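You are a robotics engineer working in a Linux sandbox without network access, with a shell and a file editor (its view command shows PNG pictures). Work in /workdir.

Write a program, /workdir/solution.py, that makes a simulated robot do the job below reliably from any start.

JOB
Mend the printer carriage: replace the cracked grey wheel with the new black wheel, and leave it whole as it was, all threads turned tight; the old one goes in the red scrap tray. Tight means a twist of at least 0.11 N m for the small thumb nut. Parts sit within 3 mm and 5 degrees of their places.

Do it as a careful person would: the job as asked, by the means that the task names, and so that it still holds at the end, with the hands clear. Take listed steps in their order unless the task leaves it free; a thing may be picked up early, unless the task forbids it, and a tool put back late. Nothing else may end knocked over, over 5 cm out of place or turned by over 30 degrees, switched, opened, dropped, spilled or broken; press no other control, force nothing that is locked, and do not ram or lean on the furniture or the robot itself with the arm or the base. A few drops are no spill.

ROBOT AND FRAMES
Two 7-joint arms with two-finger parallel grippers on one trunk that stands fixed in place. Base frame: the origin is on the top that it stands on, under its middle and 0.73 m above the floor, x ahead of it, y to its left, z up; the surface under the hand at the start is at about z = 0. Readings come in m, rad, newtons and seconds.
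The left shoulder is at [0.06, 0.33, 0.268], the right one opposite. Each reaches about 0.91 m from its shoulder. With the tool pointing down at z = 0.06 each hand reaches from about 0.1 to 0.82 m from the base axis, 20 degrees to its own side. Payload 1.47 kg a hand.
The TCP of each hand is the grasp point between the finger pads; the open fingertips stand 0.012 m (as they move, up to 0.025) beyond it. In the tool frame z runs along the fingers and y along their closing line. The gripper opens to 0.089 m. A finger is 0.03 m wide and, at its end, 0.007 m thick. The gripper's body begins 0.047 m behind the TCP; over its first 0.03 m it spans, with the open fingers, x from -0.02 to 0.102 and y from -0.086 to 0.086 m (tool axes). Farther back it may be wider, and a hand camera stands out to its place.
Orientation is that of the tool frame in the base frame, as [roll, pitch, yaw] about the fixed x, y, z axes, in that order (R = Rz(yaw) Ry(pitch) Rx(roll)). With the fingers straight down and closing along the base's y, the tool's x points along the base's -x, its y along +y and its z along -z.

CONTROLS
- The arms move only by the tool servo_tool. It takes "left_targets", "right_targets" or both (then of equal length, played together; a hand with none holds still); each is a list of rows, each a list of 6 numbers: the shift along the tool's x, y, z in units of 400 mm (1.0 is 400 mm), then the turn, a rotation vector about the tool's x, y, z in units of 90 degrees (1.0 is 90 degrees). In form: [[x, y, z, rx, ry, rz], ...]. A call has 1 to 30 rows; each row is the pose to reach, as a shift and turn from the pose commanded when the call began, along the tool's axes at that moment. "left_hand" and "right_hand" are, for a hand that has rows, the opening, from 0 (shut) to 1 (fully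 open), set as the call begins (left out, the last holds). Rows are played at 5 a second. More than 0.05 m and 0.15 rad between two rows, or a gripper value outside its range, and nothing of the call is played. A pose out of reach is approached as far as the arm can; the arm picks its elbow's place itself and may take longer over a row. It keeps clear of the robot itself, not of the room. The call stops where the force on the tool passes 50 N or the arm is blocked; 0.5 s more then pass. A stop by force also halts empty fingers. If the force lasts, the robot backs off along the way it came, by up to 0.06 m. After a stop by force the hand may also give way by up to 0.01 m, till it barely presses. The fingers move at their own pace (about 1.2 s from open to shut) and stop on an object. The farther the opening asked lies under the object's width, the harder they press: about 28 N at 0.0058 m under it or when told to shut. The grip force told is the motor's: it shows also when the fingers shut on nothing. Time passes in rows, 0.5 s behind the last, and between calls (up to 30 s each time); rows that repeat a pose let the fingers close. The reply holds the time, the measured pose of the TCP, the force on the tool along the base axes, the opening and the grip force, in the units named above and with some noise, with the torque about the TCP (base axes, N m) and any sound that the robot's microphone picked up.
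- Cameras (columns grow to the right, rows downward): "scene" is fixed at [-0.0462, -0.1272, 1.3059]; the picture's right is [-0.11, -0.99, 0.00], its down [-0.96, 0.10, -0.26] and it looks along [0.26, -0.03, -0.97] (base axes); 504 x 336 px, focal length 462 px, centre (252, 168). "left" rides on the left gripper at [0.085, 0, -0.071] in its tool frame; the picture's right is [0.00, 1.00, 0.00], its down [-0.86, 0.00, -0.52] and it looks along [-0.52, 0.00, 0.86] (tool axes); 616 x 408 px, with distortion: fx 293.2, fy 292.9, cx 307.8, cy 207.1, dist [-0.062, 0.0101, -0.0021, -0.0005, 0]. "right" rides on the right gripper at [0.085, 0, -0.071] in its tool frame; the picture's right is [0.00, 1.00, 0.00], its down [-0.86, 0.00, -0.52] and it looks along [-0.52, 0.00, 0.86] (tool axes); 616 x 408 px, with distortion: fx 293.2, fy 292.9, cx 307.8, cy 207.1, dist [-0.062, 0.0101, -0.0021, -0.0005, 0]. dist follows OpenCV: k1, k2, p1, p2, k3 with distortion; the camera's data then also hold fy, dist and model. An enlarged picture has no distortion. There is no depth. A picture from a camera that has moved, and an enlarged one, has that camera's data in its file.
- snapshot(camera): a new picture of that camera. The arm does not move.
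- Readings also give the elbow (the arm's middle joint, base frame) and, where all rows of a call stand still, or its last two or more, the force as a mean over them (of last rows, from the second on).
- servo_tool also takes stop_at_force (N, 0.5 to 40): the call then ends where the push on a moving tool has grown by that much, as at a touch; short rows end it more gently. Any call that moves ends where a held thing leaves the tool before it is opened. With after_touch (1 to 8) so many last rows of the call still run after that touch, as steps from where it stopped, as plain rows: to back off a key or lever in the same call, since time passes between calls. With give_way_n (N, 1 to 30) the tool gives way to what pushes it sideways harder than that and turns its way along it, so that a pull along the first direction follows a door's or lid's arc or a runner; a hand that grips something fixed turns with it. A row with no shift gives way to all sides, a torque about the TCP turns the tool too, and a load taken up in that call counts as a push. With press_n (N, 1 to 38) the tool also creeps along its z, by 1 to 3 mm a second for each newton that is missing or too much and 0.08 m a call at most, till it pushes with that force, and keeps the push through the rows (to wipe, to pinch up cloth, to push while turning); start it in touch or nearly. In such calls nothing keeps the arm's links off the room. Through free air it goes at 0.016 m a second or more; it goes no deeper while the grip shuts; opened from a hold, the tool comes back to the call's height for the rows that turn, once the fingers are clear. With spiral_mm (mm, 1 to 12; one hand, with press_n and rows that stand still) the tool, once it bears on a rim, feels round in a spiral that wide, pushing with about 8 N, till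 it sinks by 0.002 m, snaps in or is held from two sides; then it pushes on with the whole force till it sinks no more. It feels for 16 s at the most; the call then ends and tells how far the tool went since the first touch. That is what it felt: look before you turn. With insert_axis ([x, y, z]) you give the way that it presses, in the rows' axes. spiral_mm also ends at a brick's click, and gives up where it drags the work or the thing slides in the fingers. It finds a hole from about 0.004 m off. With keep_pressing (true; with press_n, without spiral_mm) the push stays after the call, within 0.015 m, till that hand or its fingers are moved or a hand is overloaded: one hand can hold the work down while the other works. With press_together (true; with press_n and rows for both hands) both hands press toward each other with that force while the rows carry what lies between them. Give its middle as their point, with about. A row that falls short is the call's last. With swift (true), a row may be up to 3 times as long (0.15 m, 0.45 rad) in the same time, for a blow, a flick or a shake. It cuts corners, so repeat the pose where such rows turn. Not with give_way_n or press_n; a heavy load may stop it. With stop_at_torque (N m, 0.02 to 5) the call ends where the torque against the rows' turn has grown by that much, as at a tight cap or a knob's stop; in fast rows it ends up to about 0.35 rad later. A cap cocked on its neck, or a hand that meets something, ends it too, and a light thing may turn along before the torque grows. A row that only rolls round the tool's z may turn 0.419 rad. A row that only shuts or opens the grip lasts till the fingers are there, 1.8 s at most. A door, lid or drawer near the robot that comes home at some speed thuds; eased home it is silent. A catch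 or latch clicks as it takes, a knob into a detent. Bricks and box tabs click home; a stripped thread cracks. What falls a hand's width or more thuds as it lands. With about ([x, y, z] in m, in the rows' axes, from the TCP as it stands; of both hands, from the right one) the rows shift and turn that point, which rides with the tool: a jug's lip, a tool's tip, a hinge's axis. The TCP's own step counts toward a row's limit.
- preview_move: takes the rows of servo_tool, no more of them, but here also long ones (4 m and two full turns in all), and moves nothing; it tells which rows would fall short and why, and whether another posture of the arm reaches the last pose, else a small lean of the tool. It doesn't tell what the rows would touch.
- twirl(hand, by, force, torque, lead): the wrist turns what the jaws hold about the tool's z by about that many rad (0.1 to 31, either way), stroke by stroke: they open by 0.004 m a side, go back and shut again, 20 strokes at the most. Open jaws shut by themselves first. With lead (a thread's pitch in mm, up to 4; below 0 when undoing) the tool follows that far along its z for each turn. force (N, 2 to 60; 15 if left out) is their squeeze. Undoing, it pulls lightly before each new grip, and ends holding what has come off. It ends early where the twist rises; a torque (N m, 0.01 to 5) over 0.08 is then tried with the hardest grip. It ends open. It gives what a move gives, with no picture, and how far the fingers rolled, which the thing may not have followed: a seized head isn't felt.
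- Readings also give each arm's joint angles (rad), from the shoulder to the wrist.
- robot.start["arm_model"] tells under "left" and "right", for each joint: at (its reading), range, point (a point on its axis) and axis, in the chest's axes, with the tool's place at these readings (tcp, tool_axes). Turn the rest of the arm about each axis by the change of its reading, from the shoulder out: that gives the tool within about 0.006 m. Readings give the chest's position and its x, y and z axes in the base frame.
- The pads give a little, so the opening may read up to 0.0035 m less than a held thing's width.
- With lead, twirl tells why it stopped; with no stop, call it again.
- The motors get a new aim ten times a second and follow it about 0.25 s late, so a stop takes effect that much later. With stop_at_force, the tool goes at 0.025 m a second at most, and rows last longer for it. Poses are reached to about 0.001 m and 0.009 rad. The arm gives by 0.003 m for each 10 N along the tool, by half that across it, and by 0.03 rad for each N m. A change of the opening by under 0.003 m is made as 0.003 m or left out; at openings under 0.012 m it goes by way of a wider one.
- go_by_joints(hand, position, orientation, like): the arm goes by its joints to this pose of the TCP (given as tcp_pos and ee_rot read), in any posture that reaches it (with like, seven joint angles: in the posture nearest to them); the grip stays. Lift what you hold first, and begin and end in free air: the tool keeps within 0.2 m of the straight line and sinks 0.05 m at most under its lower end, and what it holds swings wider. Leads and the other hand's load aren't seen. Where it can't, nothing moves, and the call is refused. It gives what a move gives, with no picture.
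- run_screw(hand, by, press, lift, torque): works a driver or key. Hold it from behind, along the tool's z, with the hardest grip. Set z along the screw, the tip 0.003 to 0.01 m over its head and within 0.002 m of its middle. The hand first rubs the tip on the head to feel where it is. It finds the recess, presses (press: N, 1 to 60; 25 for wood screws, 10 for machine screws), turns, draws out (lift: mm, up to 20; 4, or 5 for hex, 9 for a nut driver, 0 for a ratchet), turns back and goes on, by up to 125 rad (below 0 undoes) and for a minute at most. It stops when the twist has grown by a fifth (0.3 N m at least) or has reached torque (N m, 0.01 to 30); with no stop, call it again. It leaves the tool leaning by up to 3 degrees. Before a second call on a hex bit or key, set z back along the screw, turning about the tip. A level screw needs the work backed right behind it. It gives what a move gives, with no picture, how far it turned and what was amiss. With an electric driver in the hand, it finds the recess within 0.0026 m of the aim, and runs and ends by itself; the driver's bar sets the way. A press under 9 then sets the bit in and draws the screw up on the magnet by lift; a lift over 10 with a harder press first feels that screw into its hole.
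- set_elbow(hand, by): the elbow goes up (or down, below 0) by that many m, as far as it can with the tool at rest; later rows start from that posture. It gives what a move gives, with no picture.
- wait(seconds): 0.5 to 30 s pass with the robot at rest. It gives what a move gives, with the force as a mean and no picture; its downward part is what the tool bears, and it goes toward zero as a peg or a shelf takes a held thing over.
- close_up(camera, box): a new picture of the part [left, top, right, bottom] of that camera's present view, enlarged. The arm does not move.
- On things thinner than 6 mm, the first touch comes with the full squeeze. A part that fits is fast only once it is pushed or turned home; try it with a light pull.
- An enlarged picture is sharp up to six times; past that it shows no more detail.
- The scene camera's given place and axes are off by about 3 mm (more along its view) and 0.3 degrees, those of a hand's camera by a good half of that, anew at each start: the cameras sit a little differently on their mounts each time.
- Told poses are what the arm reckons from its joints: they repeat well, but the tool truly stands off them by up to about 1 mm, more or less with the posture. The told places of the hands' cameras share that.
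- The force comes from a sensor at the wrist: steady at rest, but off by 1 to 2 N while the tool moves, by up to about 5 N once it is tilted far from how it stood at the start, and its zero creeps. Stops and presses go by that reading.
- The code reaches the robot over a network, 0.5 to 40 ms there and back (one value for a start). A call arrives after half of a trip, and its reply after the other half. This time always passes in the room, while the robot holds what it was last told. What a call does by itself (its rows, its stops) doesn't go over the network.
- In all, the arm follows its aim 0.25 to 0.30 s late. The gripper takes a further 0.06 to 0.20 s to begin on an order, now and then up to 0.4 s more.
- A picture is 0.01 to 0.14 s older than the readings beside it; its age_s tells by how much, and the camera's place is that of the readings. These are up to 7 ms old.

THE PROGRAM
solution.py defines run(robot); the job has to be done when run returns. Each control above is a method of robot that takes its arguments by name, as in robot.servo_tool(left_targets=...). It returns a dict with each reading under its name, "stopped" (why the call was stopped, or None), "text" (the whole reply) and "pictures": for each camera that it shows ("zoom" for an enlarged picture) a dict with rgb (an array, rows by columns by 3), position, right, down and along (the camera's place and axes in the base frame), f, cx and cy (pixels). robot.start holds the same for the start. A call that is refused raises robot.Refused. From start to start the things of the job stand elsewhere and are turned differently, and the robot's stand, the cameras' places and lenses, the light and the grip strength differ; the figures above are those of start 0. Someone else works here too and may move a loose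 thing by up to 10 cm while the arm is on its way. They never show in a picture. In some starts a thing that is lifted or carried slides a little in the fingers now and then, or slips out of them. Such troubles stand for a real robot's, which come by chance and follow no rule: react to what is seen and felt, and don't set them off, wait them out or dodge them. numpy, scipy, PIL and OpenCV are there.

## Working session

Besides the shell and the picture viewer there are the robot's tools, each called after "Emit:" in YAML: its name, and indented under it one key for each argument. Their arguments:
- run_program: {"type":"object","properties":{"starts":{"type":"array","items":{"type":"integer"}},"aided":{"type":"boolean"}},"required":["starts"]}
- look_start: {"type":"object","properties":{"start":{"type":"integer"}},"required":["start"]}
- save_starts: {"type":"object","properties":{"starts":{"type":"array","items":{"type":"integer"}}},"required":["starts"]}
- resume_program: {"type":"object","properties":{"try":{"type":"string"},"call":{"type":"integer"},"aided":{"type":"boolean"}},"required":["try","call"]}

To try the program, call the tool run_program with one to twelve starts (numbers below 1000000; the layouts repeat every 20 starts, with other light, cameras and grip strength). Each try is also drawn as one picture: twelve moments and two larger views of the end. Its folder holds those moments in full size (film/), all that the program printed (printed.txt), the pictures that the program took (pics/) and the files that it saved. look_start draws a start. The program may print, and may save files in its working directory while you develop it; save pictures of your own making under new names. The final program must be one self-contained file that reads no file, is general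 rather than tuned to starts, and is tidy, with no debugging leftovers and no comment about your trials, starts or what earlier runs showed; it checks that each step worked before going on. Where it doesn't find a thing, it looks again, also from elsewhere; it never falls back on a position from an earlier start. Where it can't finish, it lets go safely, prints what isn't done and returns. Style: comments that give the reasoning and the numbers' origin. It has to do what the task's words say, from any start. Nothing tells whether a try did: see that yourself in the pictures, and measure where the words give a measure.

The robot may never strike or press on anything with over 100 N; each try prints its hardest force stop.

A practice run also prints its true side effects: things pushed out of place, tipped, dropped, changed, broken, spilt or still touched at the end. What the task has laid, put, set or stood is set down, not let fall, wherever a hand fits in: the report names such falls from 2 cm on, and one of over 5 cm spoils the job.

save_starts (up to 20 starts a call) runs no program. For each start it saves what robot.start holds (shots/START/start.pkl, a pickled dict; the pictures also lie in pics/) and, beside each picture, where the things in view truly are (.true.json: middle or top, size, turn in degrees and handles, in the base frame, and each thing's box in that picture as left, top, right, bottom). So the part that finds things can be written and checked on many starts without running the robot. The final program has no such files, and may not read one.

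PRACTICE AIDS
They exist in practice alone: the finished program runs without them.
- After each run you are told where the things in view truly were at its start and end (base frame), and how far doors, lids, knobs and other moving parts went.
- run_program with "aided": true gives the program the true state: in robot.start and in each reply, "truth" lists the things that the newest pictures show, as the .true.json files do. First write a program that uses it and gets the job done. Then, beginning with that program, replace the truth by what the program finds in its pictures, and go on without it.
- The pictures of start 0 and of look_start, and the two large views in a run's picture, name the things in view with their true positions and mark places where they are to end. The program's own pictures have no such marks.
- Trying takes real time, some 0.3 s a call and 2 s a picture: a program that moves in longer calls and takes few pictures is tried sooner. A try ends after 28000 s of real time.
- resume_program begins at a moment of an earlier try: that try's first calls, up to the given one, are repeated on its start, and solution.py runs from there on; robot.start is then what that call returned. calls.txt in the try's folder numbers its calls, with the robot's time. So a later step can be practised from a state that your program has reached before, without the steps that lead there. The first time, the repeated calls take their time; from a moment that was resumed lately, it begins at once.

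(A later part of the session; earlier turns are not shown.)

```bash
cd /workdir; cat src/a_head.py src/d_parts.py src/g_arm.py
```

```text
import functools
import itertools
from types import SimpleNamespace

import cv2
import numpy as np
from scipy import ndimage
from scipy.optimize import least_squares
from scipy.sparse.csgraph import connected_components
from scipy.spatial import cKDTree
from scipy.spatial.distance import cdist
from scipy.spatial.transform import Rotation


# ----------------------------------------------------------------------------
# The parts. Sizes are in m, measured in close-ups. The carriage's frame has its origin under the
# stud at the foot of the T-shaped back plate, x along the T's bar and y toward that bar.
# A pose is (x, y, z, lean about x, lean about y, yaw).
# ----------------------------------------------------------------------------

STUDS = np.array([[0.0, 0.0], [-0.028, 0.043], [0.028, 0.043]])
STUD_RADIUS, STUD_TOP = 0.0025, 0.088
DECK_MIDDLE, DECK_HALF, DECK_Z = np.array([0.0, 0.0217]), np.array([0.040, 0.0317]), 0.044
WHEEL_RADIUS, WHEEL_HEIGHT, WHEEL_SEAT = 0.012, 0.010, 0.054
PLATE_WIDTH, PLATE_HEIGHT, PLATE_SEAT = 0.017, 0.012, 0.064
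PLATE_OUTLINE = np.array([[-0.0085, -0.0085], [0.0085, -0.0085], [0.0085, 0.0345], [0.037, 0.0345],
                          [0.037, 0.0515], [-0.037, 0.0515], [-0.037, 0.0345], [-0.0085, 0.0345]])
NUT_RADIUS, NUT_HEIGHT, NUT_SEAT = 0.011, 0.014, 0.0767
PITCH, THREAD = 0.0008, 12 * np.pi  # M5; the nut comes free after six turns
LEAD = PITCH / (2 * np.pi)
NUT_FREE = NUT_SEAT + LEAD * THREAD
TRAY_HALF, TRAY_HEIGHT, TRAY_FLOOR = np.array([0.040, 0.050]), 0.024, 0.004
TIP_ABOVE = 0.003  # fingertips end this far over a part's underside, clear of what it rests on
ALL_ROUND = np.radians(np.arange(0, 360, 15))

# Styles of grasp: the hand's tilt, and where the part sits along the 0.03 m wide pads. A part that lies close
# to something is taken with the pads' edge, or by a leaning hand with their lower corners.
UPRIGHT = (0.0, 0.0)
STYLES = [(0.0, 0.01), (0.0, -0.01), UPRIGHT] + [(t, -0.013 * np.sign(t)) for t in np.radians([15, -15, 25, -25, 35, -35])]


def turned(pose):
    return rot([pose[3], pose[4], 0.0]) @ rot_z(pose[5])


def upright_pose(xy, z=0.0, yaw=0.0):
    return np.array([xy[0], xy[1], z, 0.0, 0.0, yaw])


def placed(pose, local):
    """Points of a thing's own frame in the base's."""
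    return pose[:3] + np.asarray(local) @ turned(pose).T


def tool_pose(pose, grasp):
    """Where the tool is when a part that it holds in this grasp (origin and axes in the tool frame) has this pose."""
    origin, axes = grasp
    frame = turned(pose) @ axes.T
    return pose[:3] - frame @ origin, frame


def grasp_of(pose, position, frame):
    return (pose[:3] - position) @ frame, frame.T @ turned(pose)


def same_place(a, b, distance, angle):
    return np.linalg.norm(a[:2] - b[:2]) < distance and abs(wrap(a[5] - b[5])) < angle


class Thing:
    """One of the job's things: the boxes that it fills, its outline, and where and how wide it is pinched."""

    def __init__(self, name, kind, blocks, model=None, width=0.0, pinch=(0, 0, TIP_ABOVE), seat=0.0, stud=0):
        self.name, self.kind, self.blocks, self.model = name, kind, np.array(blocks, float), model
        self.width, self.pinch, self.opening = width, np.array(pinch, float), min(width + 0.012, FULL_OPEN)
        self.round = kind == "nut" or "wheel" in kind
        self.seat, self.stud = seat, stud   # its place on the carriage
        self.foot = None                    # its height on the carriage, while it is on
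        self.pose = self.last_seen = None   # its pose while it stands by itself and is known; else where to look

    def corners(self):
        return np.array([corner for low, high in self.blocks for corner in itertools.product(*zip(low, high))])

    def gap_to(self, points):
        local = (points - self.pose[:3]) @ turned(self.pose)
        return np.min([box_gap(local, low, high) for low, high in self.blocks], axis=0)

    def grasp(self, side=1, style=UPRIGHT):
        """Jaws along its x, camera toward its +y or -y, and the fingers' lowest corners at the height of its pinch."""
        tilt, along_pads = style
        frame = tool_frame(side * np.pi / 2, tilt)
        tips = self.pinch + (0.015 * abs(np.sin(tilt)) + along_pads * np.sin(tilt)) * UP
        return np.array([along_pads, 0, tip_length(self.width)]) - tips @ frame, frame.T

    def spun(self, pose):
        """The poses that look the same."""
        return [np.r_[pose[:5], yaw] for yaw in ALL_ROUND] if self.round else [pose]

# ----------------------------------------------------------------------------
# An arm with its hand and camera
# ----------------------------------------------------------------------------

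ROLL_LIMIT = 2.8  # joint 7 ends at 3.05 rad, and the arm swings its elbow before it gets there
LEAST_GAP = 0.004
SQUEEZE = 0.006   # an opening this far under a thing's width gives the full 28 N
CARRY_Z = 0.145   # with the TCP this high, a held part passes 0.02 m over the nuts
HIGH_Z = 0.36     # and from here, a move by the joints that sinks 0.05 m still clears the leaflets


class Stuck(Exception):
    """A step can't be done as planned."""


class Arm:
    def __init__(self, robot, name, readings):
        self.robot, self.name, self.readings = robot, name, readings  # both arms share the readings
        self.kinematics = Kinematics(robot.start, name)
        self.side = 1 if name == "left" else -1
        self.rest_joints = self.kinematics.inverse(at((0.33, 0.49 * self.side), HIGH_Z), tool_frame(self.side * np.pi / 2))
        self.other = self.room = None
        self.load = self.grasp = None  # the thing it holds, and that thing's origin and axes in the tool frame
        self.mount_error, self.table_z, self.calibrated = np.zeros(6), 0.0, False
        self.lens = View(robot.start["pictures"][name], self.position, self.frame, ())
        self.aim = self.position, self.frame  # the commanded pose, which rows count from

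    position = property(lambda self: np.array(self.readings[self.name + "_tcp_pos"], float))
    frame = property(lambda self: Rotation.from_euler("xyz", self.readings[self.name + "_ee_rot"]).as_matrix())
    joints = property(lambda self: np.array(self.readings[self.name + "_joint angles"], float))
    width = property(lambda self: float(self.readings[self.name + "_width"]))

    def call(self, control, **arguments):
        try:
            reply = getattr(self.robot, control)(**arguments)
        except self.robot.Refused as refusal:
            raise Stuck(f"the robot refused a move: {refusal}") from None
        self.readings.update(reply)
        return reply

    def aimed(self, position, frame, stopped):
        """Keeps track of the commanded pose.

        The joints move in steps, which scatter the tool by 0.3 mm round its aim; making up for each reading would
        double that. So a reading only pulls the reckoned aim a little, unless it is far off or the call was stopped.
        """
        shift, turn = self.position - position, Rotation.from_matrix(self.frame @ frame.T).as_rotvec()
        share = 1.0 if stopped or np.linalg.norm(shift) > 0.0015 or np.linalg.norm(turn) > 0.02 else 0.3
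        self.aim = position + share * shift, rot(share * turn) @ frame

    # ---- camera

    def view(self, picture, past_load):
        hiders = list(hand_shape(round(self.width, 3))[0][:6])
        if self.load and past_load:
            origin, axes = self.grasp
            for corners in (origin + self.load.corners() @ axes.T).reshape(-1, 8, 3):
                hiders.append((corners.min(0) - 0.002, corners.max(0) + 0.002))
        return View(picture, self.position, self.frame, hiders).mounted(self.mount_error)

    def snapshot(self):
        return self.view(self.call("snapshot", camera=self.name)["pictures"][self.name], True)

    def close_up(self, model, pose, margin, past_load=True):
        """An enlarged picture of where a model's outline should be, and `margin` m round it."""
        lens, local = self.lens, (placed(pose, model.outline[:, 0]) - self.position) @ self.frame
        points = lens.position + local @ lens.frame.T
        pixels, size = lens.project(points), np.array([lens.width, lens.height])
        pad = margin * lens.focal[0] / np.linalg.norm(points - lens.origin, axis=1).min()
        # Past six times the picture gets no sharper.
        half = size / 2 * np.clip(((np.ptp(pixels, axis=0) + 2 * pad) / size).max(), 1 / 6, 1)
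        middle = np.clip((pixels.min(0) + pixels.max(0)) / 2, half, size - half)
        box = [int(round(edge)) for edge in (*(middle - half), *(middle + half))]
        return self.view(self.call("close_up", camera=self.name, box=box)["pictures"]["zoom"], past_load)

    # ---- plain moves

    def rows(self, steps, width=None, **options):
        """Plays rows of (shift in m, turn in rad), in the tool's axes. Tells whether the call was stopped."""
        options[self.name + "_targets"] = (np.array(steps, float) / ([0.4] * 3 + [np.pi / 2] * 3)).tolist()
        if width is not None:
            options[self.name + "_hand"] = float(np.clip(width / FULL_OPEN, 0, 1))
        stopped, (position, frame) = bool(self.call("servo_tool", **options)["stopped"]), self.aim
        if np.any(steps):
            self.aimed(position + frame @ steps[-1][:3], frame @ rot(steps[-1][3:]), stopped)
        # A held thing keeps the jaws within 0.0035 m of its width; empty jaws go on to the opening asked.
        if self.load and self.width < self.load.width - 0.0045:
            thing, self.load = self.load, None
            thing.last_seen = self.position[:2]
            raise Stuck(f"the {thing.name} slipped out of the fingers")
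        return stopped

    def grip(self, width):
        self.rows([np.zeros(6)], width)

    def bearing(self):
        """The upward force on the tool, as a mean at rest."""
        self.rows([np.zeros(6)] * 3)
        return self.readings.get(self.name + "_mean force", self.readings[self.name + "_wrist_force"])[2]

    def follow(self, poses, width=None, **options):
        """Plays poses as rows, twenty to a call so that no call turns the tool by half a turn."""
        for first in range(0, len(poses), 20):
            position, frame = self.aim
            steps = [np.r_[(p - position) @ frame, Rotation.from_matrix(frame.T @ f).as_rotvec()]
                     for p, f in poses[first:first + 20]]
            if self.rows(steps, width, **options):
                return True
        return False

    def move(self, position, frame=None, width=None, step=0.03, **options):
        """A short straight move that has to go through."""
        frame = self.aim[1] if frame is None else frame
        if self.follow(line(*self.aim, position, frame, step), width, **options):
            raise Stuck(f"the {self.name} hand met something")

    def shift(self, by, **options):
        self.move(self.aim[0] + by, **options)

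    def settle(self, position, frame, width=None, **options):
        """Goes to a pose, and again if it is off by more than the joints' steps account for."""
        for _ in range(3):
            self.move(position, frame, width, **options)
            if np.linalg.norm(self.position - position) < 0.0008 and np.abs(self.frame - frame).max() < 0.009:
                return

    def feel_down(self, depth, force=4.0):
        """Goes down till it touches, and tells whether it did. At 6 mm a second, the late stop adds about 5 N."""
        here, frame = self.aim
        return self.follow(line(here, frame, here - depth * UP, frame, 0.0012), stop_at_force=force)

    def roll(self, angle, width=None, sink=0.0, lead=0.0, step=0.4, **options):
        """Sets the jaws, gives them 0.6 s, and rolls; the tool goes down by `sink` at once and by `lead` a rad."""
        angles = np.linspace(0, angle, int(np.ceil(abs(angle) / step)) + 1)[1:]
        waiting = [np.zeros(6)] * (0 if width is None else 3)
        return self.rows(waiting + [[0, 0, sink + lead * a, 0, 0, a] for a in angles], width, **options)

    def twirl(self, by, force, torque):
        """Turns the nut between the jaws by one short stroke, with the hardest grip if it is stiff."""
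        reply = self.call("twirl", hand=self.name, by=by, force=force, torque=torque, lead=float(np.copysign(1000 * PITCH, by)))
        self.aim = self.position, self.frame
        return reply["text"]

    def load_pose(self, grasp=None):
        origin, axes = grasp or self.grasp
        axes = self.frame @ axes
        lean = swing(UP, axes[:, 2])
        return np.r_[self.position + self.frame @ origin, lean[:2], yaw_of(rot(lean).T @ axes)]

    def carry(self, thing, pose):
        """Notes that the hand holds a thing, and how."""
        self.load, self.grasp = thing, grasp_of(pose, self.position, self.frame)
        thing.pose = thing.foot = None

    # ---- moves that are checked against the room

    def stance(self, joints=None, width=None):
        return Stance(self.kinematics, self.joints if joints is None else joints, self.width if width is None else width)

    def gap(self, joints, other, width=None, skip=()):
        stance = self.stance(joints, width)
        return min(self.room.gap(stance, skip), stance.gap_to_arm(other))

    def clear_poses(self, poses, width, skip=(), rise=0.045):
        """The tool poses that are clear, also `rise` farther back, with the other arm at rest; roomy and near ones first."""
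        found, other = [], self.other.stance(self.other.rest_joints)
        for position, frame in poses:
            low = self.kinematics.inverse(position, frame)
            high = None if low is None else self.kinematics.inverse(position - rise * frame[:, 2], frame, low)
            if high is None or max(abs(low[6]), abs(high[6])) > ROLL_LIMIT:
                continue
            gap = min(self.gap(joints, other, width, skip) for joints in (low, high))
            if gap >= LEAST_GAP:
                merit = min(gap, 0.02) - 0.001 * abs(high[6] - self.joints[6]) - 0.0005 * abs(high[6])
                found.append((merit, (position, frame)))
        return [pose for _, pose in sorted(found, key=lambda item: -item[0])]

    def path_gap(self, poses, joints, other, width, skip=()):
        least = np.inf
        for position, frame in poses:
            ahead = self.kinematics.inverse(position, frame, joints)
            if ahead is None or abs(ahead[6] - joints[6]) > 1.0 or abs(ahead[6]) > max(3.0, abs(joints[6]) + 0.02):
                return -1.0
            joints, least = ahead, min(least, self.gap(ahead, other, width, skip))
            if least < 0:
                break
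        return least

    def way_to(self, position, frame, width, skip):
        """Up, across and down: at the lowest level that keeps 0.012 m clear, else the clearest way, else None."""
        (here, facing), other, best = self.aim, self.other.stance(), (0.001, None)
        goal = self.kinematics.inverse(position, frame, self.joints)
        if goal is None or self.gap(goal, other, width, skip) < 0.001:
            return None
        # A way that begins or ends in a tight spot can't be asked to be any clearer than that.
        enough = min(0.012, *(self.gap(joints, other, width, skip) - 0.001 for joints in (self.joints, goal)))
        far = np.linalg.norm((position - here)[:2]) > 0.02
        low = max(here[2], position[2], CARRY_Z if far else 0.0)
        levels = [low] + [z for z in (0.2, 0.26, 0.34) if z > low + 0.01]
        for detour, level, long_way in itertools.product((False, True), levels, (False, True)):
            stops = [(here, facing), (at(here, level), facing), (at(position, level), frame), (position, frame)]
            if detour:  # round the mast and the arm's own column, by way of the open middle
                stops.insert(2, (at((0.33, (here[1] + position[1]) / 2), level), facing))
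            legs = [line(*a, *b, 0.035, long_way and b[1] is not a[1]) for a, b in zip(stops, stops[1:])
                    if np.linalg.norm(a[0] - b[0]) > 0.002 or a[1] is not b[1]]
            gap = self.path_gap(sum(legs, []), self.joints, other, width, skip)
            if gap > best[0]:
                best = (gap, legs)
                if gap >= enough:
                    break
        return best[1]

    def travel(self, goals, width=None, skip=()):
        """Goes to the first of the tool poses that has a clear way. Tells whether there was one."""
        width = None if self.load else width
        for position, frame in goals:
            if self.position[2] > 0.3 and np.linalg.norm((position - self.position)[:2]) > 0.15:
                # Over long ways the servo lets the elbow stray, so come in by the joints.
                over = self.kinematics.inverse(at(position, HIGH_Z), frame)
                self.jump([] if over is None else [[over]])
            legs = self.way_to(position, frame, max(self.width, width or 0), skip)
            if legs is None:
                continue
            for leg in legs:
                careful = {"stop_at_force": 8} if leg[-1][0][2] < 0.12 else {}
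                if self.follow(leg, width, **careful):
                    raise Stuck(f"the {self.name} hand met something on its way")
            return True
        return False

    def hover(self, xy, z, yaws=ALL_ROUND):
        """Goes where its camera looks down on a place: right over it if there is room, else beside it or higher."""
        def goals():
            for level, beside in itertools.product((z, (z + HIGH_Z) / 2, HIGH_Z), (0.0, 0.08, -0.05)):
                poses = [(at(xy, level) - beside * frame[:, 0], frame) for frame in map(tool_frame, yaws)]
                yield from self.clear_poses(poses, FULL_OPEN, rise=0.0)[:2]

        return self.travel(goals(), FULL_OPEN)

    def jump(self, ways):
        """Goes by the joints along the clearest of the ways (lists of joint angles). Tells whether one was clear."""
        other = self.other.stance()

        def clearance(way):
            return min(self.gap(a + (b - a) * k, other) for a, b in zip([self.joints, *way], way)
                       for k in np.linspace(0, 1, int(np.abs(b - a).max() / 0.08) + 2)[1:])

        gaps = [min(clearance(way), 0.03) for way in ways]
        if max(gaps, default=0) < 0.002:
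            return False
        for joints in ways[int(np.argmax(gaps))]:
            position, frame = self.kinematics.forward(joints)[:2]
            stopped = self.call("go_by_joints", hand=self.name, position=position.tolist(), like=joints.tolist(),
                                orientation=Rotation.from_matrix(frame).as_euler("xyz").tolist())["stopped"]
            self.aimed(position, frame, stopped)
            if stopped:
                raise Stuck(f"the {self.name} arm met something on its way")
        return True

    def stops_above(self, joints):
        """Lists of postures that may lie between a low posture and the rest posture."""
        position, frame = self.kinematics.forward(joints)[:2]
        lifted = [self.kinematics.inverse(at(position, z) - back * frame[:, 2], frame, joints)
                  for z in (0.2, 0.33) for back in (0.0, 0.06) if z > position[2]]
        lifted = [[j] for j in lifted if j is not None and abs(j[6] - joints[6]) < 1.0]
        middle = self.kinematics.inverse(at((0.33, 0.2 * self.side), HIGH_Z + 0.05), tool_frame(self.side * np.pi / 2))
        return lifted + [[]] + [stops + [middle] for stops in lifted + [[]]]

    def rest(self):
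        """Goes to its own side, high up. Tells whether it is there."""
        if np.abs(self.joints - self.rest_joints).max() < 0.15:
            return True
        return self.jump([stops + [self.rest_joints] for stops in self.stops_above(self.joints)])


def swing(a, b):
    """The shortest turn from one direction to another."""
    axis = np.cross(a, b)
    return axis * np.arctan2(np.linalg.norm(axis), a @ b) / max(np.linalg.norm(axis), 1e-9)


def line(position, frame, to_position, to_frame, step, long_way=False):
    """Poses along a straight move, `step` m and 0.13 rad apart at most; `long_way` rolls the other way round."""
    lean = swing(frame[:, 2], to_frame[:, 2])
    roll = yaw_of((rot(lean) @ frame).T @ to_frame)
    if long_way:
        roll -= np.copysign(2 * np.pi, roll)
    count = max(np.linalg.norm(to_position - position) / step, np.hypot(np.linalg.norm(lean), roll) / 0.13, 1)
    return [(position + (to_position - position) * k, rot(lean * k) @ frame @ rot_z(roll * k))
            for k in np.linspace(0, 1, int(np.ceil(count)) + 1)[1:]]
```

```bash
cd /workdir; cat src/h_plan.py src/i_bench.py
```

```text
# ----------------------------------------------------------------------------
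# Who holds, who turns, and from where
# ----------------------------------------------------------------------------

GRIP_RISE = TIP_ABOVE + tip_length(2 * NUT_RADIUS)  # the TCP over the underside of a nut that it holds
NUT_OPEN = 0.032
ROLLS = np.linspace(-ROLL_LIMIT, ROLL_LIMIT, 39)
WRENCH_ROLL = 0.6  # a nut goes from snug to tight in 0.2 rad, so three times that is room enough


def rolled_stances(kinematics, place, seed=None):
    """The arm gripping a nut over a place, at each of the ROLLS of its last joint, in the order of tightening."""
    joints = kinematics.inverse(at(place, NUT_SEAT + GRIP_RISE), tool_frame(0), seed)
    if joints is None:
        return []
    return [Stance(kinematics, np.r_[joints[:6], kinematics.roll_sense * roll], NUT_OPEN) for roll in ROLLS]


def free_stroke(gaps):
    """The first and the last of the ROLLS in the longest stretch that keeps 0.01 m clear."""
    labels, count = ndimage.label(np.array(gaps) > 0.01)
    if not count:
        return 0, 0
    return tuple(np.flatnonzero(labels == np.argmax(np.bincount(labels)[1:]) + 1)[[0, -1]])


def hold_pose(pose, side, slope):
    """Where a hand pinches the deck's edges from one of its four sides, sloping down toward it, camera below.

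    That way all of the hand stays behind its fingertips, and the other hand gets at every nut.
    """
    inward = rot_z(side * np.pi / 2)[:2, 0]
    depth, width = abs(inward) @ DECK_HALF, 2 * abs(inward[::-1]) @ DECK_HALF
    # The pads' upper corners overlap the deck by 0.012 m, at its height.
    ahead = tip_length(width) * np.cos(slope) + 0.015 * np.sin(slope)
    below = tip_length(width) * np.sin(slope) - 0.015 * np.cos(slope)
    position = placed(pose, at(DECK_MIDDLE - inward * (depth - 0.012 + ahead), DECK_Z + 0.001 + below))
    return position, tool_frame(pose[5] + side * np.pi / 2 + np.pi, slope - np.pi / 2), width


def backed_off(position, frame):
    return position - 0.035 * frame[:, 2] + 0.02 * UP


def holding_stances(arm, carriage, pose):
    """(side, slope, stance, joints before it, clearance) for the postures in which an arm can hold the carriage."""
    room, kinematics = arm.room, arm.kinematics
    for side, slope in itertools.product(range(4), np.radians([42, 48])):
        position, frame, _ = hold_pose(pose, side, slope)
        if room.gap_to(position + hand_shape(FULL_OPEN)[1] @ frame.T, [carriage]).min() < LEAST_GAP:
            continue
        tried = []
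        for swivel, flip in itertools.product((0.0, -0.8, 0.8), (0.0, -2.0, 2.0)):
            seed = kinematics.upright(position - 0.25 * frame[:, 2]) + [-swivel, 0, swivel, 0, flip, 0, 0]
            joints = kinematics.inverse(position, frame, seed)
            if joints is None or any(np.abs(joints - known).max() < 0.25 for known in tried):
                continue
            tried.append(joints)
            before = kinematics.inverse(backed_off(position, frame), frame, joints)
            # With joint 6 near 0, joints 5 and 7 line up, and small moves would swing the wrist about.
            if before is None or np.abs([joints[[4, 6]], before[[4, 6]]]).max() > ROLL_LIMIT or joints[5] < 0.25:
                continue
            stance = Stance(kinematics, joints, FULL_OPEN)
            gap = min(room.gap(stance, [carriage]), room.gap(Stance(kinematics, before, FULL_OPEN), [carriage]))
            if gap >= LEAST_GAP:
                yield side, slope, stance, before, gap


def plan_holds(worker, carriage, pose):
    """The ways for one arm to wrench each nut of the carriage at this pose while the other arm holds it."""
    holds = list(holding_stances(worker.other, carriage, pose))
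    over = [rolled_stances(worker.kinematics, placed(pose, at(xy, 0))) for xy in STUDS] if holds else [[]]
    if not all(over):
        return []
    alone = [[worker.room.gap(stance, [carriage]) for stance in row] for row in over]
    stroke = min(np.diff(ROLLS[list(free_stroke(row))])[0] for row in alone)
    window, plans = int(round(WRENCH_ROLL / (ROLLS[1] - ROLLS[0]))) + 1, []
    for side, slope, held, before, gap in holds if stroke > 1.5 else []:
        yaws = []
        # The links are only roughly known, and the arms pick their elbows' places, so keep the two well apart.
        links = min((cdist(row[0].centres, held.centres) - row[0].radii[:, None] - held.radii).min() for row in over)
        for row, free in zip(over, alone):
            if min(gap, links - 0.015) < LEAST_GAP:
                break
            # The turning hand's camera has to point away from the holding hand.
            gaps = [min(g, s.gap_to_arm(held)) if s.frame[:, 0] @ held.frame[:, 2] > 0 else -1 for s, g in zip(row, free)]
            worst = ndimage.minimum_filter1d(np.array(gaps, float), window, mode="constant", cval=-1)
            best = np.argmax(np.minimum(worst, 0.03) - 0.0005 * np.abs(ROLLS))
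            gap = min(gap, worst[best])
            yaws.append(yaw_of(row[best].frame) - pose[5])
        if len(yaws) == 3 and gap >= LEAST_GAP:
            merit = min(gap, 0.01) + 0.001 * stroke + 0.03 * min(links, 0.1)
            plans.append(SimpleNamespace(worker=worker, side=side, slope=slope, before=before, yaws=yaws, gap=gap, merit=merit))
    return plans


def nearby_poses(pose, step, turn_step):
    """Other poses for the carriage, up to four steps away and three round; the least change first."""
    middle, poses = placed(pose, at(DECK_MIDDLE, 0)), []
    for i, j, k in itertools.product(range(-4, 5), range(-4, 5), range(-3, 4)):
        place, yaw = middle + step * np.array([i, j, 0]), pose[5] + k * turn_step
        change = np.hypot(i, j) + 0.7 * abs(k) + 0.1 * np.hypot(place[0] - 0.32, place[1])  # ties go to the open middle
        poses.append((change, upright_pose(place - rot_z(yaw) @ at(DECK_MIDDLE, 0), pose[2], yaw)))
    return [pose for _, pose in sorted(poses, key=lambda item: item[0])][1:]

# ----------------------------------------------------------------------------
# The bench: what is where, and how a hand gets to it
# ----------------------------------------------------------------------------

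SEEN = 0.5  # share of an outline that has to lie on edges; shadows and glare take some of it


def disc(radius, height):
    return [((-radius, -radius, 0), (radius, radius, height))]


def tray_blocks():
    (x, y), z, wall = TRAY_HALF, TRAY_HEIGHT, 0.003
    return [((-x, -y, 0), (x, y, 0)), ((-x, -y, 0), (wall - x, y, z)), ((x - wall, -y, 0), (x, y, z)),
            ((-x, -y, 0), (x, wall - y, z)), ((-x, y - wall, 0), (x, y, z))]


class Bench:
    def __init__(self, robot):
        readings = dict(robot.start)
        left, right = self.arms = [Arm(robot, name, readings) for name in ("left", "right")]
        left.other, right.other, self.arm = right, left, right  # self.arm is the one at work
        self.feet = np.array([arm.kinematics.foot for arm in self.arms])
        # The carriage is pinched by its deck, between the nozzle and the two wheels that stand flush with its edges.
        self.carriage = Thing("carriage", "carriage", [((-0.040, -0.040, 0), (0.040, 0.055, 0.096))],
                              width=2 * DECK_HALF[0], pinch=(0, 0.006, DECK_Z - 0.004))
        self.tray = Thing("scrap tray", "tray", tray_blocks())
        # The plate is pinched by the T's stem, with the fingers just short of its bar.
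        self.plate = Thing("back plate", "plate", [((-0.0085, -0.0085, 0), (0.0085, 0.0345, PLATE_HEIGHT)),
                                                   ((-0.037, 0.0345, 0), (0.037, 0.0515, PLATE_HEIGHT))],
                           Model(plate_outlines()), PLATE_WIDTH, (0, 0.016, TIP_ABOVE), PLATE_SEAT)
        self.nuts = [Thing(f"thumb nut {stud + 1}", "nut", disc(NUT_RADIUS, NUT_HEIGHT), Model(nut_outlines()),
                           2 * NUT_RADIUS, seat=NUT_SEAT, stud=stud) for stud in range(3)]
        self.old, self.new = (Thing(kind, kind, disc(WHEEL_RADIUS, WHEEL_HEIGHT), Model(wheel_outlines()),
                                    2 * WHEEL_RADIUS, seat=WHEEL_SEAT) for kind in ("grey wheel", "black wheel"))
        for part in (self.old, self.plate, *self.nuts):
            part.foot = part.seat
        self.things = [self.carriage, self.tray, self.new, self.old, self.plate, *self.nuts]
        self.boards, self.bare, self.surveys = [], np.zeros(MAP_SHAPE[:2], bool), 0
        self.set_room(np.zeros(MAP_SHAPE[:2]))

    def set_room(self, heights):
        self.room = self.arms[0].room = self.arms[1].room = Room(heights, self.things)

    def employ(self, arm):
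        """Makes an arm the one at work, with the other one out of its way."""
        if not arm.other.rest() and not (arm.rest() and arm.other.rest()):
            raise Stuck(f"the {arm.other.name} arm can't get out of the way")
        self.arm = arm

    def missing(self):
        return [thing for thing in self.things
                if thing.pose is None and thing.foot is None and not any(arm.load is thing for arm in self.arms)]

    def on_stud(self, part, foot=None):
        """A part's pose on the carriage."""
        pose = self.carriage.pose
        return np.r_[placed(pose, at(STUDS[part.stud], part.foot if foot is None else foot)), pose[3:]]

    # ---- seeing

    def carriage_models(self):
        """Its outline with the parts that are on it; then also with the missing ones, which may have fallen back on."""
        for fallen in [[]] + [[part] for part in self.missing() if part.seat and part.last_seen is not None]:
            feet = {part: part.seat if part in fallen else part.foot for part in self.things}
            wheels = [stud != self.old.stud or bool(feet[self.old] or feet[self.new]) for stud in range(3)]
            yield carriage_model(wheels, bool(feet[self.plate]), [feet[nut] for nut in self.nuts])

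    def see(self, thing, guess):
        """Looks for a thing up to 0.012 m from a pose, and sets or clears its pose. Returns the picture."""
        arm, thing.pose, thing.last_seen = self.arm, None, guess[:2]
        if thing is self.tray:  # it has no sharp edges, and there is room to spare in it
            view = arm.snapshot()
            thing.pose = next((pose for score, pose in likely_places("tray", [view], self.boards)
                               if score > 0.35 and same_place(pose, guess, 0.04, np.inf)), None)
            return view
        models = [thing.model]
        if thing is self.carriage:
            models, guess = list(self.carriage_models()), upright_pose(guess, arm.table_z, guess[5])
        view, turn = arm.close_up(models[0], guess, 0.016), 0.0 if thing.round else 0.3
        fits = [(*fit(view, model, guess, (0.01, 0.01, 0, 0, 0, turn), 0.012, turn), model) for model in models]
        pose, support, thing.model = max(fits, key=lambda item: item[1])
        if support > SEEN:
            thing.pose = pose
        return view

    def see_on_stud(self, part):
        """Looks whether a part is on its stud, and how high. The carriage has to be in view."""
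        arm, foot = self.arm, part.seat
        # Under the TCP the camera sees it at 30 degrees, so a part that sits high seems to lie off its stud.
        arm.travel([(at(self.on_stud(part, 0), arm.position[2]), arm.aim[1])])
        view = arm.close_up(part.model, self.on_stud(part, foot), 0.012)
        for reach in (0.004, 0.001):
            pose, support = fit(view, part.model, self.on_stud(part, foot), (0.002, 0.002, 0, 0, 0, 0), reach)
            sight, off = placed(pose, part.model.middle) - view.origin, (self.on_stud(part, foot) - pose)[:2]
            share = off @ sight[:2] / (sight[:2] @ sight[:2])
            foot += share * sight[2]
        there = support > SEEN and np.linalg.norm(off - share * sight[:2]) < 0.0015 and foot > part.seat - 0.003
        part.foot = foot if there else None

    def see_in_hand(self):
        """Finds how the load sits in the fingers now: it can only have slid along the pads and turned between them."""
        arm, part = self.arm, self.arm.load
        guess, (origin, axes) = arm.load_pose(), arm.grasp
        view, pinch = arm.close_up(part.model, guess, 0.008, past_load=False), origin + axes @ part.pinch
        free, best = (0.003, 0.003, 0.001, 0.05, 0.05, 0.0 if part.round else 0.02), (guess, 0.0)
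        for lean, drop in itertools.product((0.0, 0.15, -0.15, 0.3, -0.3), (0.0, 0.003, 0.006)):
            turn = rot([0, lean, 0])
            trial = arm.load_pose((pinch + turn @ (origin - pinch) + [0, 0, drop], turn @ axes))
            best = max(best, fit(view, part.model, trial, free, 0.004), key=lambda item: item[1])
            if best[1] > 0.8:
                break
        if best[1] > SEEN:
            arm.carry(part, best[0])
        return best[1] > SEEN

    # ---- finding

    def hover(self, xy, z, yaws=ALL_ROUND):
        """Brings a camera over a place: that of the arm at work if it gets there."""
        for arm in (self.arm, self.arm.other):
            self.employ(arm)
            if arm.hover(xy, z, yaws):
                return True
        return False

    def try_places(self, thing, views):
        """Takes a close look at the likeliest places of a thing in some pictures, till it is found."""
        kind = "open carriage" if thing is self.carriage and self.plate.foot is None else thing.kind
        others = [other for other in self.things if other.pose is not None and other is not self.tray]
        places = [pose for _, pose in likely_places(kind, views, self.boards)
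                  if not on_robot(pose[None, :2], self.feet, 0.07)[0]
                  and all(other.gap_to(at(pose, 0.005)[None])[0] > 0 for other in others)]
        for pose in places[:6]:
            if self.tray.pose is not None and self.tray.gap_to(pose[None, :3])[0] < 0.001:
                pose[2] = TRAY_FLOOR
            if self.hover(pose, 0.2):
                self.see(thing, pose)
                if thing.pose is not None:
                    return
        thing.last_seen = places[0][:2] if places else None

    def survey(self):
        """Each hand takes a row of pictures over its half of the bench; each survey takes another row."""
        x, sweeps = (0.33, 0.40, 0.27)[self.surveys % 3], []
        self.surveys += 1
        for arm in self.arms:
            self.employ(arm)
            if not arm.rest():
                raise Stuck(f"the {arm.name} arm can't get to its side of the bench")
            sweeps.append([])
            for y in np.linspace(0.49, 0.04, 8):
                arm.move(at((x, y * arm.side), HIGH_Z), tool_frame(arm.side * np.pi / 2), step=0.04)
                sweeps[-1].append(arm.snapshot())
        views, points = sweeps[0] + sweeps[1], raised_points(sweeps, self.feet)
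        self.boards = leaning_boards(points)
        self.bare |= bare_table(views, self.boards, self.feet, self.things)
        self.set_room(height_map(self.bare, points, self.boards))
        nearer = []
        for thing in self.missing():
            self.try_places(thing, views)
            nearer.append(self.arm.snapshot())  # from nearer, a soft shadow no longer looks like an edge
        self.bare |= bare_table(nearer or views, self.boards, self.feet, self.things)
        self.set_room(height_map(self.bare, points, self.boards))

    def find(self, thing):
        """Finds a thing that has been moved or dropped: on its stud, round where it last was, then anywhere."""
        arm = self.arm
        if thing in self.missing() and thing.seat and thing.last_seen is not None:
            self.look_at_carriage()
            if np.linalg.norm(self.on_stud(thing, 0)[:2] - thing.last_seen) < 0.03:
                self.see_on_stud(thing)
        if thing in self.missing() and thing.last_seen is not None:
            near, views = thing.last_seen, []
            for quarter in range(3):  # from three sides, since the fingers and the carriage hide some of the table
                yaws = yaw_of(self.arm.frame) + (np.radians([100, -100, 60, -60]) if quarter else ALL_ROUND)
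                if self.hover(near, 0.3, yaws):
                    views.append(self.arm.snapshot())
            if views:
                self.try_places(thing, views)
        for _ in range(2):
            if thing in self.missing():
                self.survey()
        self.employ(arm)
        if thing in self.missing():
            raise Stuck(f"the {thing.name} is nowhere to be seen")

    # ---- getting there

    def approach(self, thing, poses, width):
        """Looks at a thing from near the first of poses() that has a clear way; returns that tool pose, corrected.

        If the thing isn't where it was, it is found again, and the poses are worked out anew.
        """
        for _ in range(4):
            self.find(thing) if thing.pose is None else None
            arm, planned = self.arm, thing.pose
            for position, frame in poses():
                spots = [position - 0.06 * frame[:, 2]]
                if thing in (self.carriage, self.tray):  # big things have to lie clear of the fingers in the picture
                    middle = placed(planned, at(DECK_MIDDLE * (thing is self.carriage), 0))
                    spots = [at(middle - beside * frame[:, 0], z) for z in (0.17, 0.21) for beside in (0.03, 0.0)]
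                if arm.travel([(spot, frame) for spot in spots], width):
                    break
            else:
                raise Stuck(f"the {arm.name} hand can't get at the {thing.name}")
            self.see(thing, planned)
            if thing is self.tray and thing.pose is not None:
                thing.pose[5] = planned[5] + wrap(2 * (thing.pose[5] - planned[5])) / 2  # its two ends are alike
            if thing.pose is not None and same_place(thing.pose, planned, 0.006, 0.12):
                return tool_pose(thing.pose, grasp_of(planned, position, frame))
        raise Stuck(f"the {thing.name} doesn't stay where it is seen")

    def look_at_carriage(self):
        def poses():
            middle = placed(self.carriage.pose, at(DECK_MIDDLE, 0.17))
            return self.arm.clear_poses([(middle, tool_frame(yaw)) for yaw in ALL_ROUND], self.arm.width, rise=0.0)

        self.approach(self.carriage, poses, self.arm.width)

    def come_down(self, position, frame, thing, back=0.04):
        """To a pose at a thing: by a checked way to `back` behind it, and then along the fingers, gently."""
        arm, behind = self.arm, position - back * frame[:, 2]
        if not arm.travel([(behind, frame)], skip=[thing]):
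            raise Stuck(f"the {arm.name} hand has no clear way down to the {thing.name}")
        arm.move(position - min(back, 0.004) * frame[:, 2], frame, stop_at_force=8)
        arm.settle(position, frame, stop_at_force=8)

    def calibrate(self):
        """Finds how the working arm's camera sits on its mount, from looks at the carriage at four rolls."""
        arm, carriage = self.arm, self.carriage
        if arm.calibrated:
            return
        self.look_at_carriage()
        middle, first = placed(carriage.pose, at(DECK_MIDDLE, 0)), carriage.pose
        stances = rolled_stances(arm.kinematics, middle, arm.joints)
        views, poses = [], []
        # Two of the looks are from higher up and steeper, which tells a shift of the camera from a turn.
        for index, z, beside in ((3, 0.21, 0.07), (3, 0.15, 0), (13, 0.15, 0), (25, 0.15, 0), (35, 0.15, 0), (35, 0.21, 0.07)):
            frames = [stances[k].frame for k in (index, index + 3 * np.sign(19 - index))] if stances else []
            if arm.travel([(at(middle, z + up) - beside * f[:, 0], f) for up in (0, 0.05) for f in frames], FULL_OPEN):
                views.append(self.see(carriage, carriage.pose))
                if carriage.pose is None or not same_place(carriage.pose, first, 0.01, 0.04):
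                    raise Stuck("the carriage was moved")
                poses.append(carriage.pose)
        if len(views) < 3:
            raise Stuck(f"the {arm.name} hand has no room to look at the carriage from all sides")
        arm.mount_error, pose = calibrate(views, carriage.model, poses)
        arm.table_z, arm.calibrated = pose[2], True
        self.see(carriage, pose)
```

```bash
cd /workdir; sed -n 1,45p src/b_geom.py; cat src/c_room.py; cat dev/off.py | head -60
```

```text
# ----------------------------------------------------------------------------
# Geometry and cameras
# ----------------------------------------------------------------------------

UP = np.array([0.0, 0.0, 1.0])


def wrap(angle):
    return (angle + np.pi) % (2 * np.pi) - np.pi


def ramp(value, zero, one):
    return np.clip((value - zero) / (one - zero), 0, 1)


def rot_z(angle):
    c, s = np.cos(angle), np.sin(angle)
    return np.array([[c, -s, 0.0], [s, c, 0.0], [0.0, 0.0, 1.0]])


def rot(vector):
    return Rotation.from_rotvec(vector).as_matrix()


def tool_frame(yaw, tilt=0.0):
    """Fingers down, camera side toward `yaw`; a tilt over 0 leans the fingers toward the camera side."""
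    return rot_z(yaw) @ np.diag([1.0, -1.0, -1.0]) @ rot([0.0, tilt, 0.0])


def yaw_of(frame):
    return np.arctan2(frame[1, 0], frame[0, 0])


def at(xy, z):
    return np.array([xy[0], xy[1], z], float)


class View:
    """A hand camera's picture, with the camera's place, the tool's pose, and the tool-frame boxes in the way."""

    def __init__(self, picture, position, frame, hiders):
        self.rgb = np.asarray(picture["rgb"])
        self.height, self.width = self.rgb.shape[:2]
        self.position, self.frame, self.hiders = position, frame, hiders

# ----------------------------------------------------------------------------
# Clearances: the hand as boxes, the arm as balls, the room as a distance field
# ----------------------------------------------------------------------------

FULL_OPEN = 0.089
MAP_LOW, MAP_CELL, MAP_SHAPE = np.array([-0.05, -0.65, 0.0]), 0.01, (85, 130, 36)


def tip_length(width):
    """How far the fingertips stand beyond the TCP: they swing back as the gripper opens."""
    return float(np.interp(width, [0.04, 0.062, 0.08, FULL_OPEN], [0.025, 0.021, 0.0155, 0.012]))


@functools.lru_cache(None)
def hand_shape(width):
    """The hand's boxes (low and high corner, tool frame) and points on their faces; sizes as seen from the side."""
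    half, knuckle, tip = width / 2, 0.064 + 0.25 * width, tip_length(width)
    boxes = np.array([
        ((-0.015, half, -0.005), (0.015, half + 0.010, tip)),         # finger ends
        ((-0.015, -half - 0.010, -0.005), (0.015, -half, tip)),
        ((-0.016, half, -0.030), (0.016, half + 0.022, -0.005)),      # finger roots
        ((-0.016, -half - 0.022, -0.030), (0.016, -half, -0.005)),
        ((-0.012, -knuckle, -0.085), (0.012, knuckle, -0.034)),       # knuckles
        ((-0.028, -0.055, -0.080), (0.028, 0.055, -0.042)),           # body
        ((-0.038, -0.055, -0.180), (0.038, 0.055, -0.080)),
        ((-0.056, -0.022, -0.118), (-0.030, 0.022, -0.082)),          # box on its back
        ((0.030, -0.008, -0.125), (0.085, 0.008, -0.088)),            # camera stalk
        ((0.072, -0.015, -0.100), (0.104, 0.015, -0.070))])           # camera
    points = []
    for low, high in boxes:
        ticks = [np.linspace(a, b, int(np.ceil((b - a) / 0.016)) + 1) for a, b in zip(low, high)]
        lattice = np.array(list(itertools.product(*ticks)))
        points.append(lattice[((lattice == low) | (lattice == high)).any(1)])
    return boxes, np.vstack(points)


def box_gap(points, low, high):
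    """Distance from points to a box along the axes, below 0 inside."""
    out = np.maximum(low - points, points - high)
    return np.linalg.norm(np.maximum(out, 0), axis=-1) + np.minimum(out.max(-1), 0)


def rod_gap(points, a, b, radius):
    a, b = np.asarray(a, float), np.asarray(b, float)
    along = np.clip((points - a) @ (b - a) / ((b - a) @ (b - a)), 0, 1)
    return np.linalg.norm(points - a - along[:, None] * (b - a), axis=1) - radius


def ball_gap(points, centres, radii):
    return (cdist(points, centres) - radii).min(1)


class Stance:
    """The space that an arm takes up at given joint angles and opening."""

    def __init__(self, kinematics, joints, width):
        self.joints = np.array(joints)
        self.position, self.frame, at_joint, axes = kinematics.forward(joints)
        self.boxes, local = hand_shape(round(float(width), 3))
        self.points = self.position + local @ self.frame.T
        self.fingers = local[:, 2] > -0.02
        # The links are 0.1 m thick; the shoulder, elbow and wrist housings bulge along their axes.
        shoulder, elbow, wrist, behind = at_joint[1], at_joint[3], at_joint[5], -self.frame[:, 2]
        upper = at_joint[2] - shoulder
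        bend = wrist + axes[4] * ((elbow - wrist) @ axes[4])
        trunk = [(at(shoulder, z), 0.052) for z in np.arange(0.02, shoulder[2], 0.035)]
        trunk += [(shoulder + k * upper + side * axes[1], 0.055) for k in (0, 0.2, 0.4) for side in (-0.065, 0, 0.065)]
        trunk += [(shoulder + k * upper, 0.055) for k in (0.6, 0.8)]
        limb = [(elbow + side * axes[3], 0.055) for side in (-0.055, 0.055)]
        limb += [(bend + k * (wrist - bend), 0.06) for k in np.linspace(0, 0.85, 7)]
        limb += [(wrist + side * axes[5], 0.047) for side in (-0.04, 0.04)]
        limb += [(self.position + k * behind, 0.046) for k in (0.18, 0.21, 0.24, 0.27)]
        self.centres, self.radii = (np.array(x) for x in zip(*trunk, *limb))
        self.trunk = len(trunk)

    def gap_to(self, points):
        """Distance from points to this arm and its hand."""
        local = (points - self.position) @ self.frame
        to_hand = box_gap(local[:, None], self.boxes[:, 0], self.boxes[:, 1]).min(1)
        return np.minimum(to_hand, ball_gap(points, self.centres, self.radii))

    def gap_to_arm(self, other):
        hand = other.gap_to(self.points).min()
        if hand < 0.03:
            hand = min(hand, self.gap_to(other.points).min())
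        return min(hand, (other.gap_to(self.centres) - self.radii).min())

    def gap_to_self(self):
        """From the hand and its wrist to the column and the upper arm."""
        centres, radii = self.centres[:self.trunk], self.radii[:self.trunk]
        return min(ball_gap(self.points, centres, radii).min(),
                   (ball_gap(self.centres[-6:], centres, radii) - self.radii[-6:]).min())


class Room:
    """What the arms keep clear of: the top, the robot's mast, a height map, and the job's things as boxes."""

    def __init__(self, heights, things):
        self.heights, self.things = heights, things
        empty = (np.arange(MAP_SHAPE[2]) + 0.5) * MAP_CELL > heights[..., None]
        empty[0, 0, 0] = False  # a distance field needs one filled cell
        outside, inside = (ndimage.distance_transform_edt(cells) - 0.5 for cells in (empty, ~empty))
        self.field = np.where(empty, outside, -inside) * MAP_CELL

    def mapped_gap(self, points):
        cells = (points - MAP_LOW) / MAP_CELL - 0.5
        beyond = np.linalg.norm(cells - np.clip(cells, 0, np.array(MAP_SHAPE) - 1), axis=1) * MAP_CELL
        return ndimage.map_coordinates(self.field, cells.T, order=1, mode="nearest") + beyond / 2

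    def allow_for(self, middle, radius):
        """The map is drawn wide. Round a part that lies within its margin, takes back what the part takes up."""
        lacking = radius + 0.002 - self.mapped_gap(middle[None])[0]
        if lacking > 0:
            cells = MAP_LOW + (np.moveaxis(np.indices(MAP_SHAPE), 0, -1) + 0.5) * MAP_CELL
            self.field += lacking * ramp(np.linalg.norm(cells - middle, axis=-1), 0.14, 0.08)

    def gap_to(self, points, skip=()):
        gaps = [self.mapped_gap(points),
                # The mast between the arms: its foot, its flat head and the pole that leans back from it.
                np.maximum(np.hypot(points[:, 0], points[:, 1]) - 0.052, points[:, 2] - 0.09),
                box_gap(points, np.array([-0.13, -0.026, 0.085]), np.array([0.076, 0.026, 0.109])),
                rod_gap(points, (-0.005, 0, 0.11), (-0.20, 0, 0.70), 0.028)]
        gaps += [thing.gap_to(points) for thing in self.things if thing.pose is not None and thing not in skip]
        return np.min(gaps, axis=0)

    def gap(self, stance, skip=()):
        """The least clearance of an arm. Its fingers may come down to the top; nothing else may."""
        centres, radii = stance.centres[stance.trunk:], stance.radii[stance.trunk:]
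        return min(self.gap_to(stance.points, skip).min(), (self.gap_to(centres) - radii).min(),
                   stance.points[~stance.fingers, 2].min(), (centres[:, 2] - radii).min(), stance.gap_to_self())
exec(open('/workdir/dev/lib.py').read())
np.set_printoptions(suppress=True,precision=3,linewidth=200)
class FakeRobot:
    class Refused(Exception): pass
    def __init__(s,k): s.start=start(k)
def truth_poses(k):
    T=things(k); out={}
    nuts=[t for t in T if 'thumb nut' in t['name']]
    return T
LAY={0:((.30,-.095),-32,(.097,.053),(.302,-.234)),1:((.202,-.018),-49,(.333,-.068),(.336,-.215)),2:((.554,-.02),169,(.396,-.046),(.272,.004)),3:((.338,-.093),-128,(.152,-.199),(.408,-.26)),4:((.247,-.304),-17,(.293,.001),(.405,-.102)),5:((.318,-.188),-50,(.261,-.073),(.274,-.328)),6:((.332,-.159),-107,(.12,-.191),(.3,-.31)),7:((.191,-.083),-55,(.175,.109),(.339,-.182)),8:((.274,-.278),-66,(.188,-.099),(.16,-.177)),9:((.377,-.087),-160,(.392,.041),(.24,-.087)),10:((.203,-.24),-171,(.153,.046),(.237,-.093)),11:((.147,.003),-90,(.27,-.062),(.26,-.145)),12:((.368,-.093),-57,(.21,-.248),(.31,-.269)),13:((.218,-.074),-46,(.225,-.365),(.306,-.24)),14:((.124,-.117),-90,(.331,-.233),(.369,-.141)),15:((.295,-.152),-104,(.346,-.001),(.133,-.149)),16:((.206,.158),-136,(.339,-.004),(.193,-.048)),17:((.348,-.093),-124,(.155,-.108),(.195,-.265)),18:((.277,-.099),-85,(.133,-.191),(.213,-.281)),19:((.287,-.234),-98,(.38,-.173),(.3,-.36))}
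def job(k):
    j=Job(FakeRobot(k)); c,yaw,w,t=LAY[k]
    j.carriage.pose=upright_pose(c,0,np.radians(yaw)); j.new.pose=upright_pose(w)
    ty=[x for x in things(k) if 'tray' in x['name'] and 'scrap' in x['name']]
    j.tray.pose=upright_pose(t,0,np.radians(ty[0].get('yaw',0)) if ty else 0)
    f=f'/tmp/room{k}.pkl'
    if not os.path.exists(f):
        S=sweeps(k); pts=raised_points(S,j.feet); b=leaning_boards(pts)
        pickle.dump((pts,[x.__dict__ for x in b],height_map(bare_table(S[0]+S[1],b,j.feet,j.things),pts,b)),open(f,'wb'))
    j.pts,b,H=pickle.load(open(f,'rb')); j.boards=[]
    for d in b: x=Board.__new__(Board); x.__dict__.update(d); j.boards.append(x)
    j.set_room(H)
    for a in j.arms:
        p,F=a.kinematics.forward(a.rest_joints)[:2]; a.readings[a.name+'_joint angles']=a.rest_joints; a.readings[a.name+'_tcp_pos']=p; a.readings[a.name+'_ee_rot']=Rotation.from_matrix(F).as_euler('xyz'); a.aim=(p,F)
    return j
def draw(j,extra=(),s=5):
    H=j.room.heights; im=np.dstack([np.clip(255-H/0.3*255-(H>0)*40,0,255).astype(np.uint8)]*3); im=cv2.resize(im,None,fx=s,fy=s,interpolation=cv2.INTER_NEAREST)
    P=lambda p:(int((p[1]-MAP_LOW[1])/MAP_CELL*s),int((p[0]-MAP_LOW[0])/MAP_CELL*s))
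    for t in j.things:
        if t.pose is not None: cv2.polylines(im,[cv2.convexHull(np.array([P(c) for c in placed(t.pose,t.corners())],np.int32))],True,(255,0,0) if t is j.tray else (255,140,0) if t is j.carriage else (0,0,200),1)
    for f in j.feet: cv2.circle(im,P(f),int(5.2*s),(0,150,0),1)
    cv2.circle(im,P((0,0)),int(5.2*s),(0,150,0),1)
    for p,c in extra: cv2.circle(im,P(p),2,c,-1)
    return np.ascontiguousarray(im[::-1,::-1])
R2={int(d.split('start')[1]):d for d in glob.glob('/workdir/runs/019_start*')}
def rest_arms(j):
    for a in j.arms:
        p,F=a.kinematics.forward(a.rest_joints)[:2]; a.readings[a.name+'_joint angles']=a.rest_joints; a.readings[a.name+'_tcp_pos']=p; a.readings[a.name+'_ee_rot']=Rotation.from_matrix(F).as_euler('xyz'); a.aim=(p,F)
def sweeps2(d): return [[hview(f) for f in sorted(glob.glob(d+f'/pics/*_{h}.png'))[1:9]] for h in ('left','right')]
def job2(k):
    S=pickle.load(open(R2[k]+'/state.pkl','rb')); r=FakeRobot(k%20); r.start.update(S['start']); j=Job(r)
    for t,p in zip(j.things,S['poses']): t.pose=p
    j.boards=[]
    for d in S['boards']: x=Board.__new__(Board); x.__dict__.update(d); j.boards.append(x)
    j.set_room(S['H']); rest_arms(j); return j
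```

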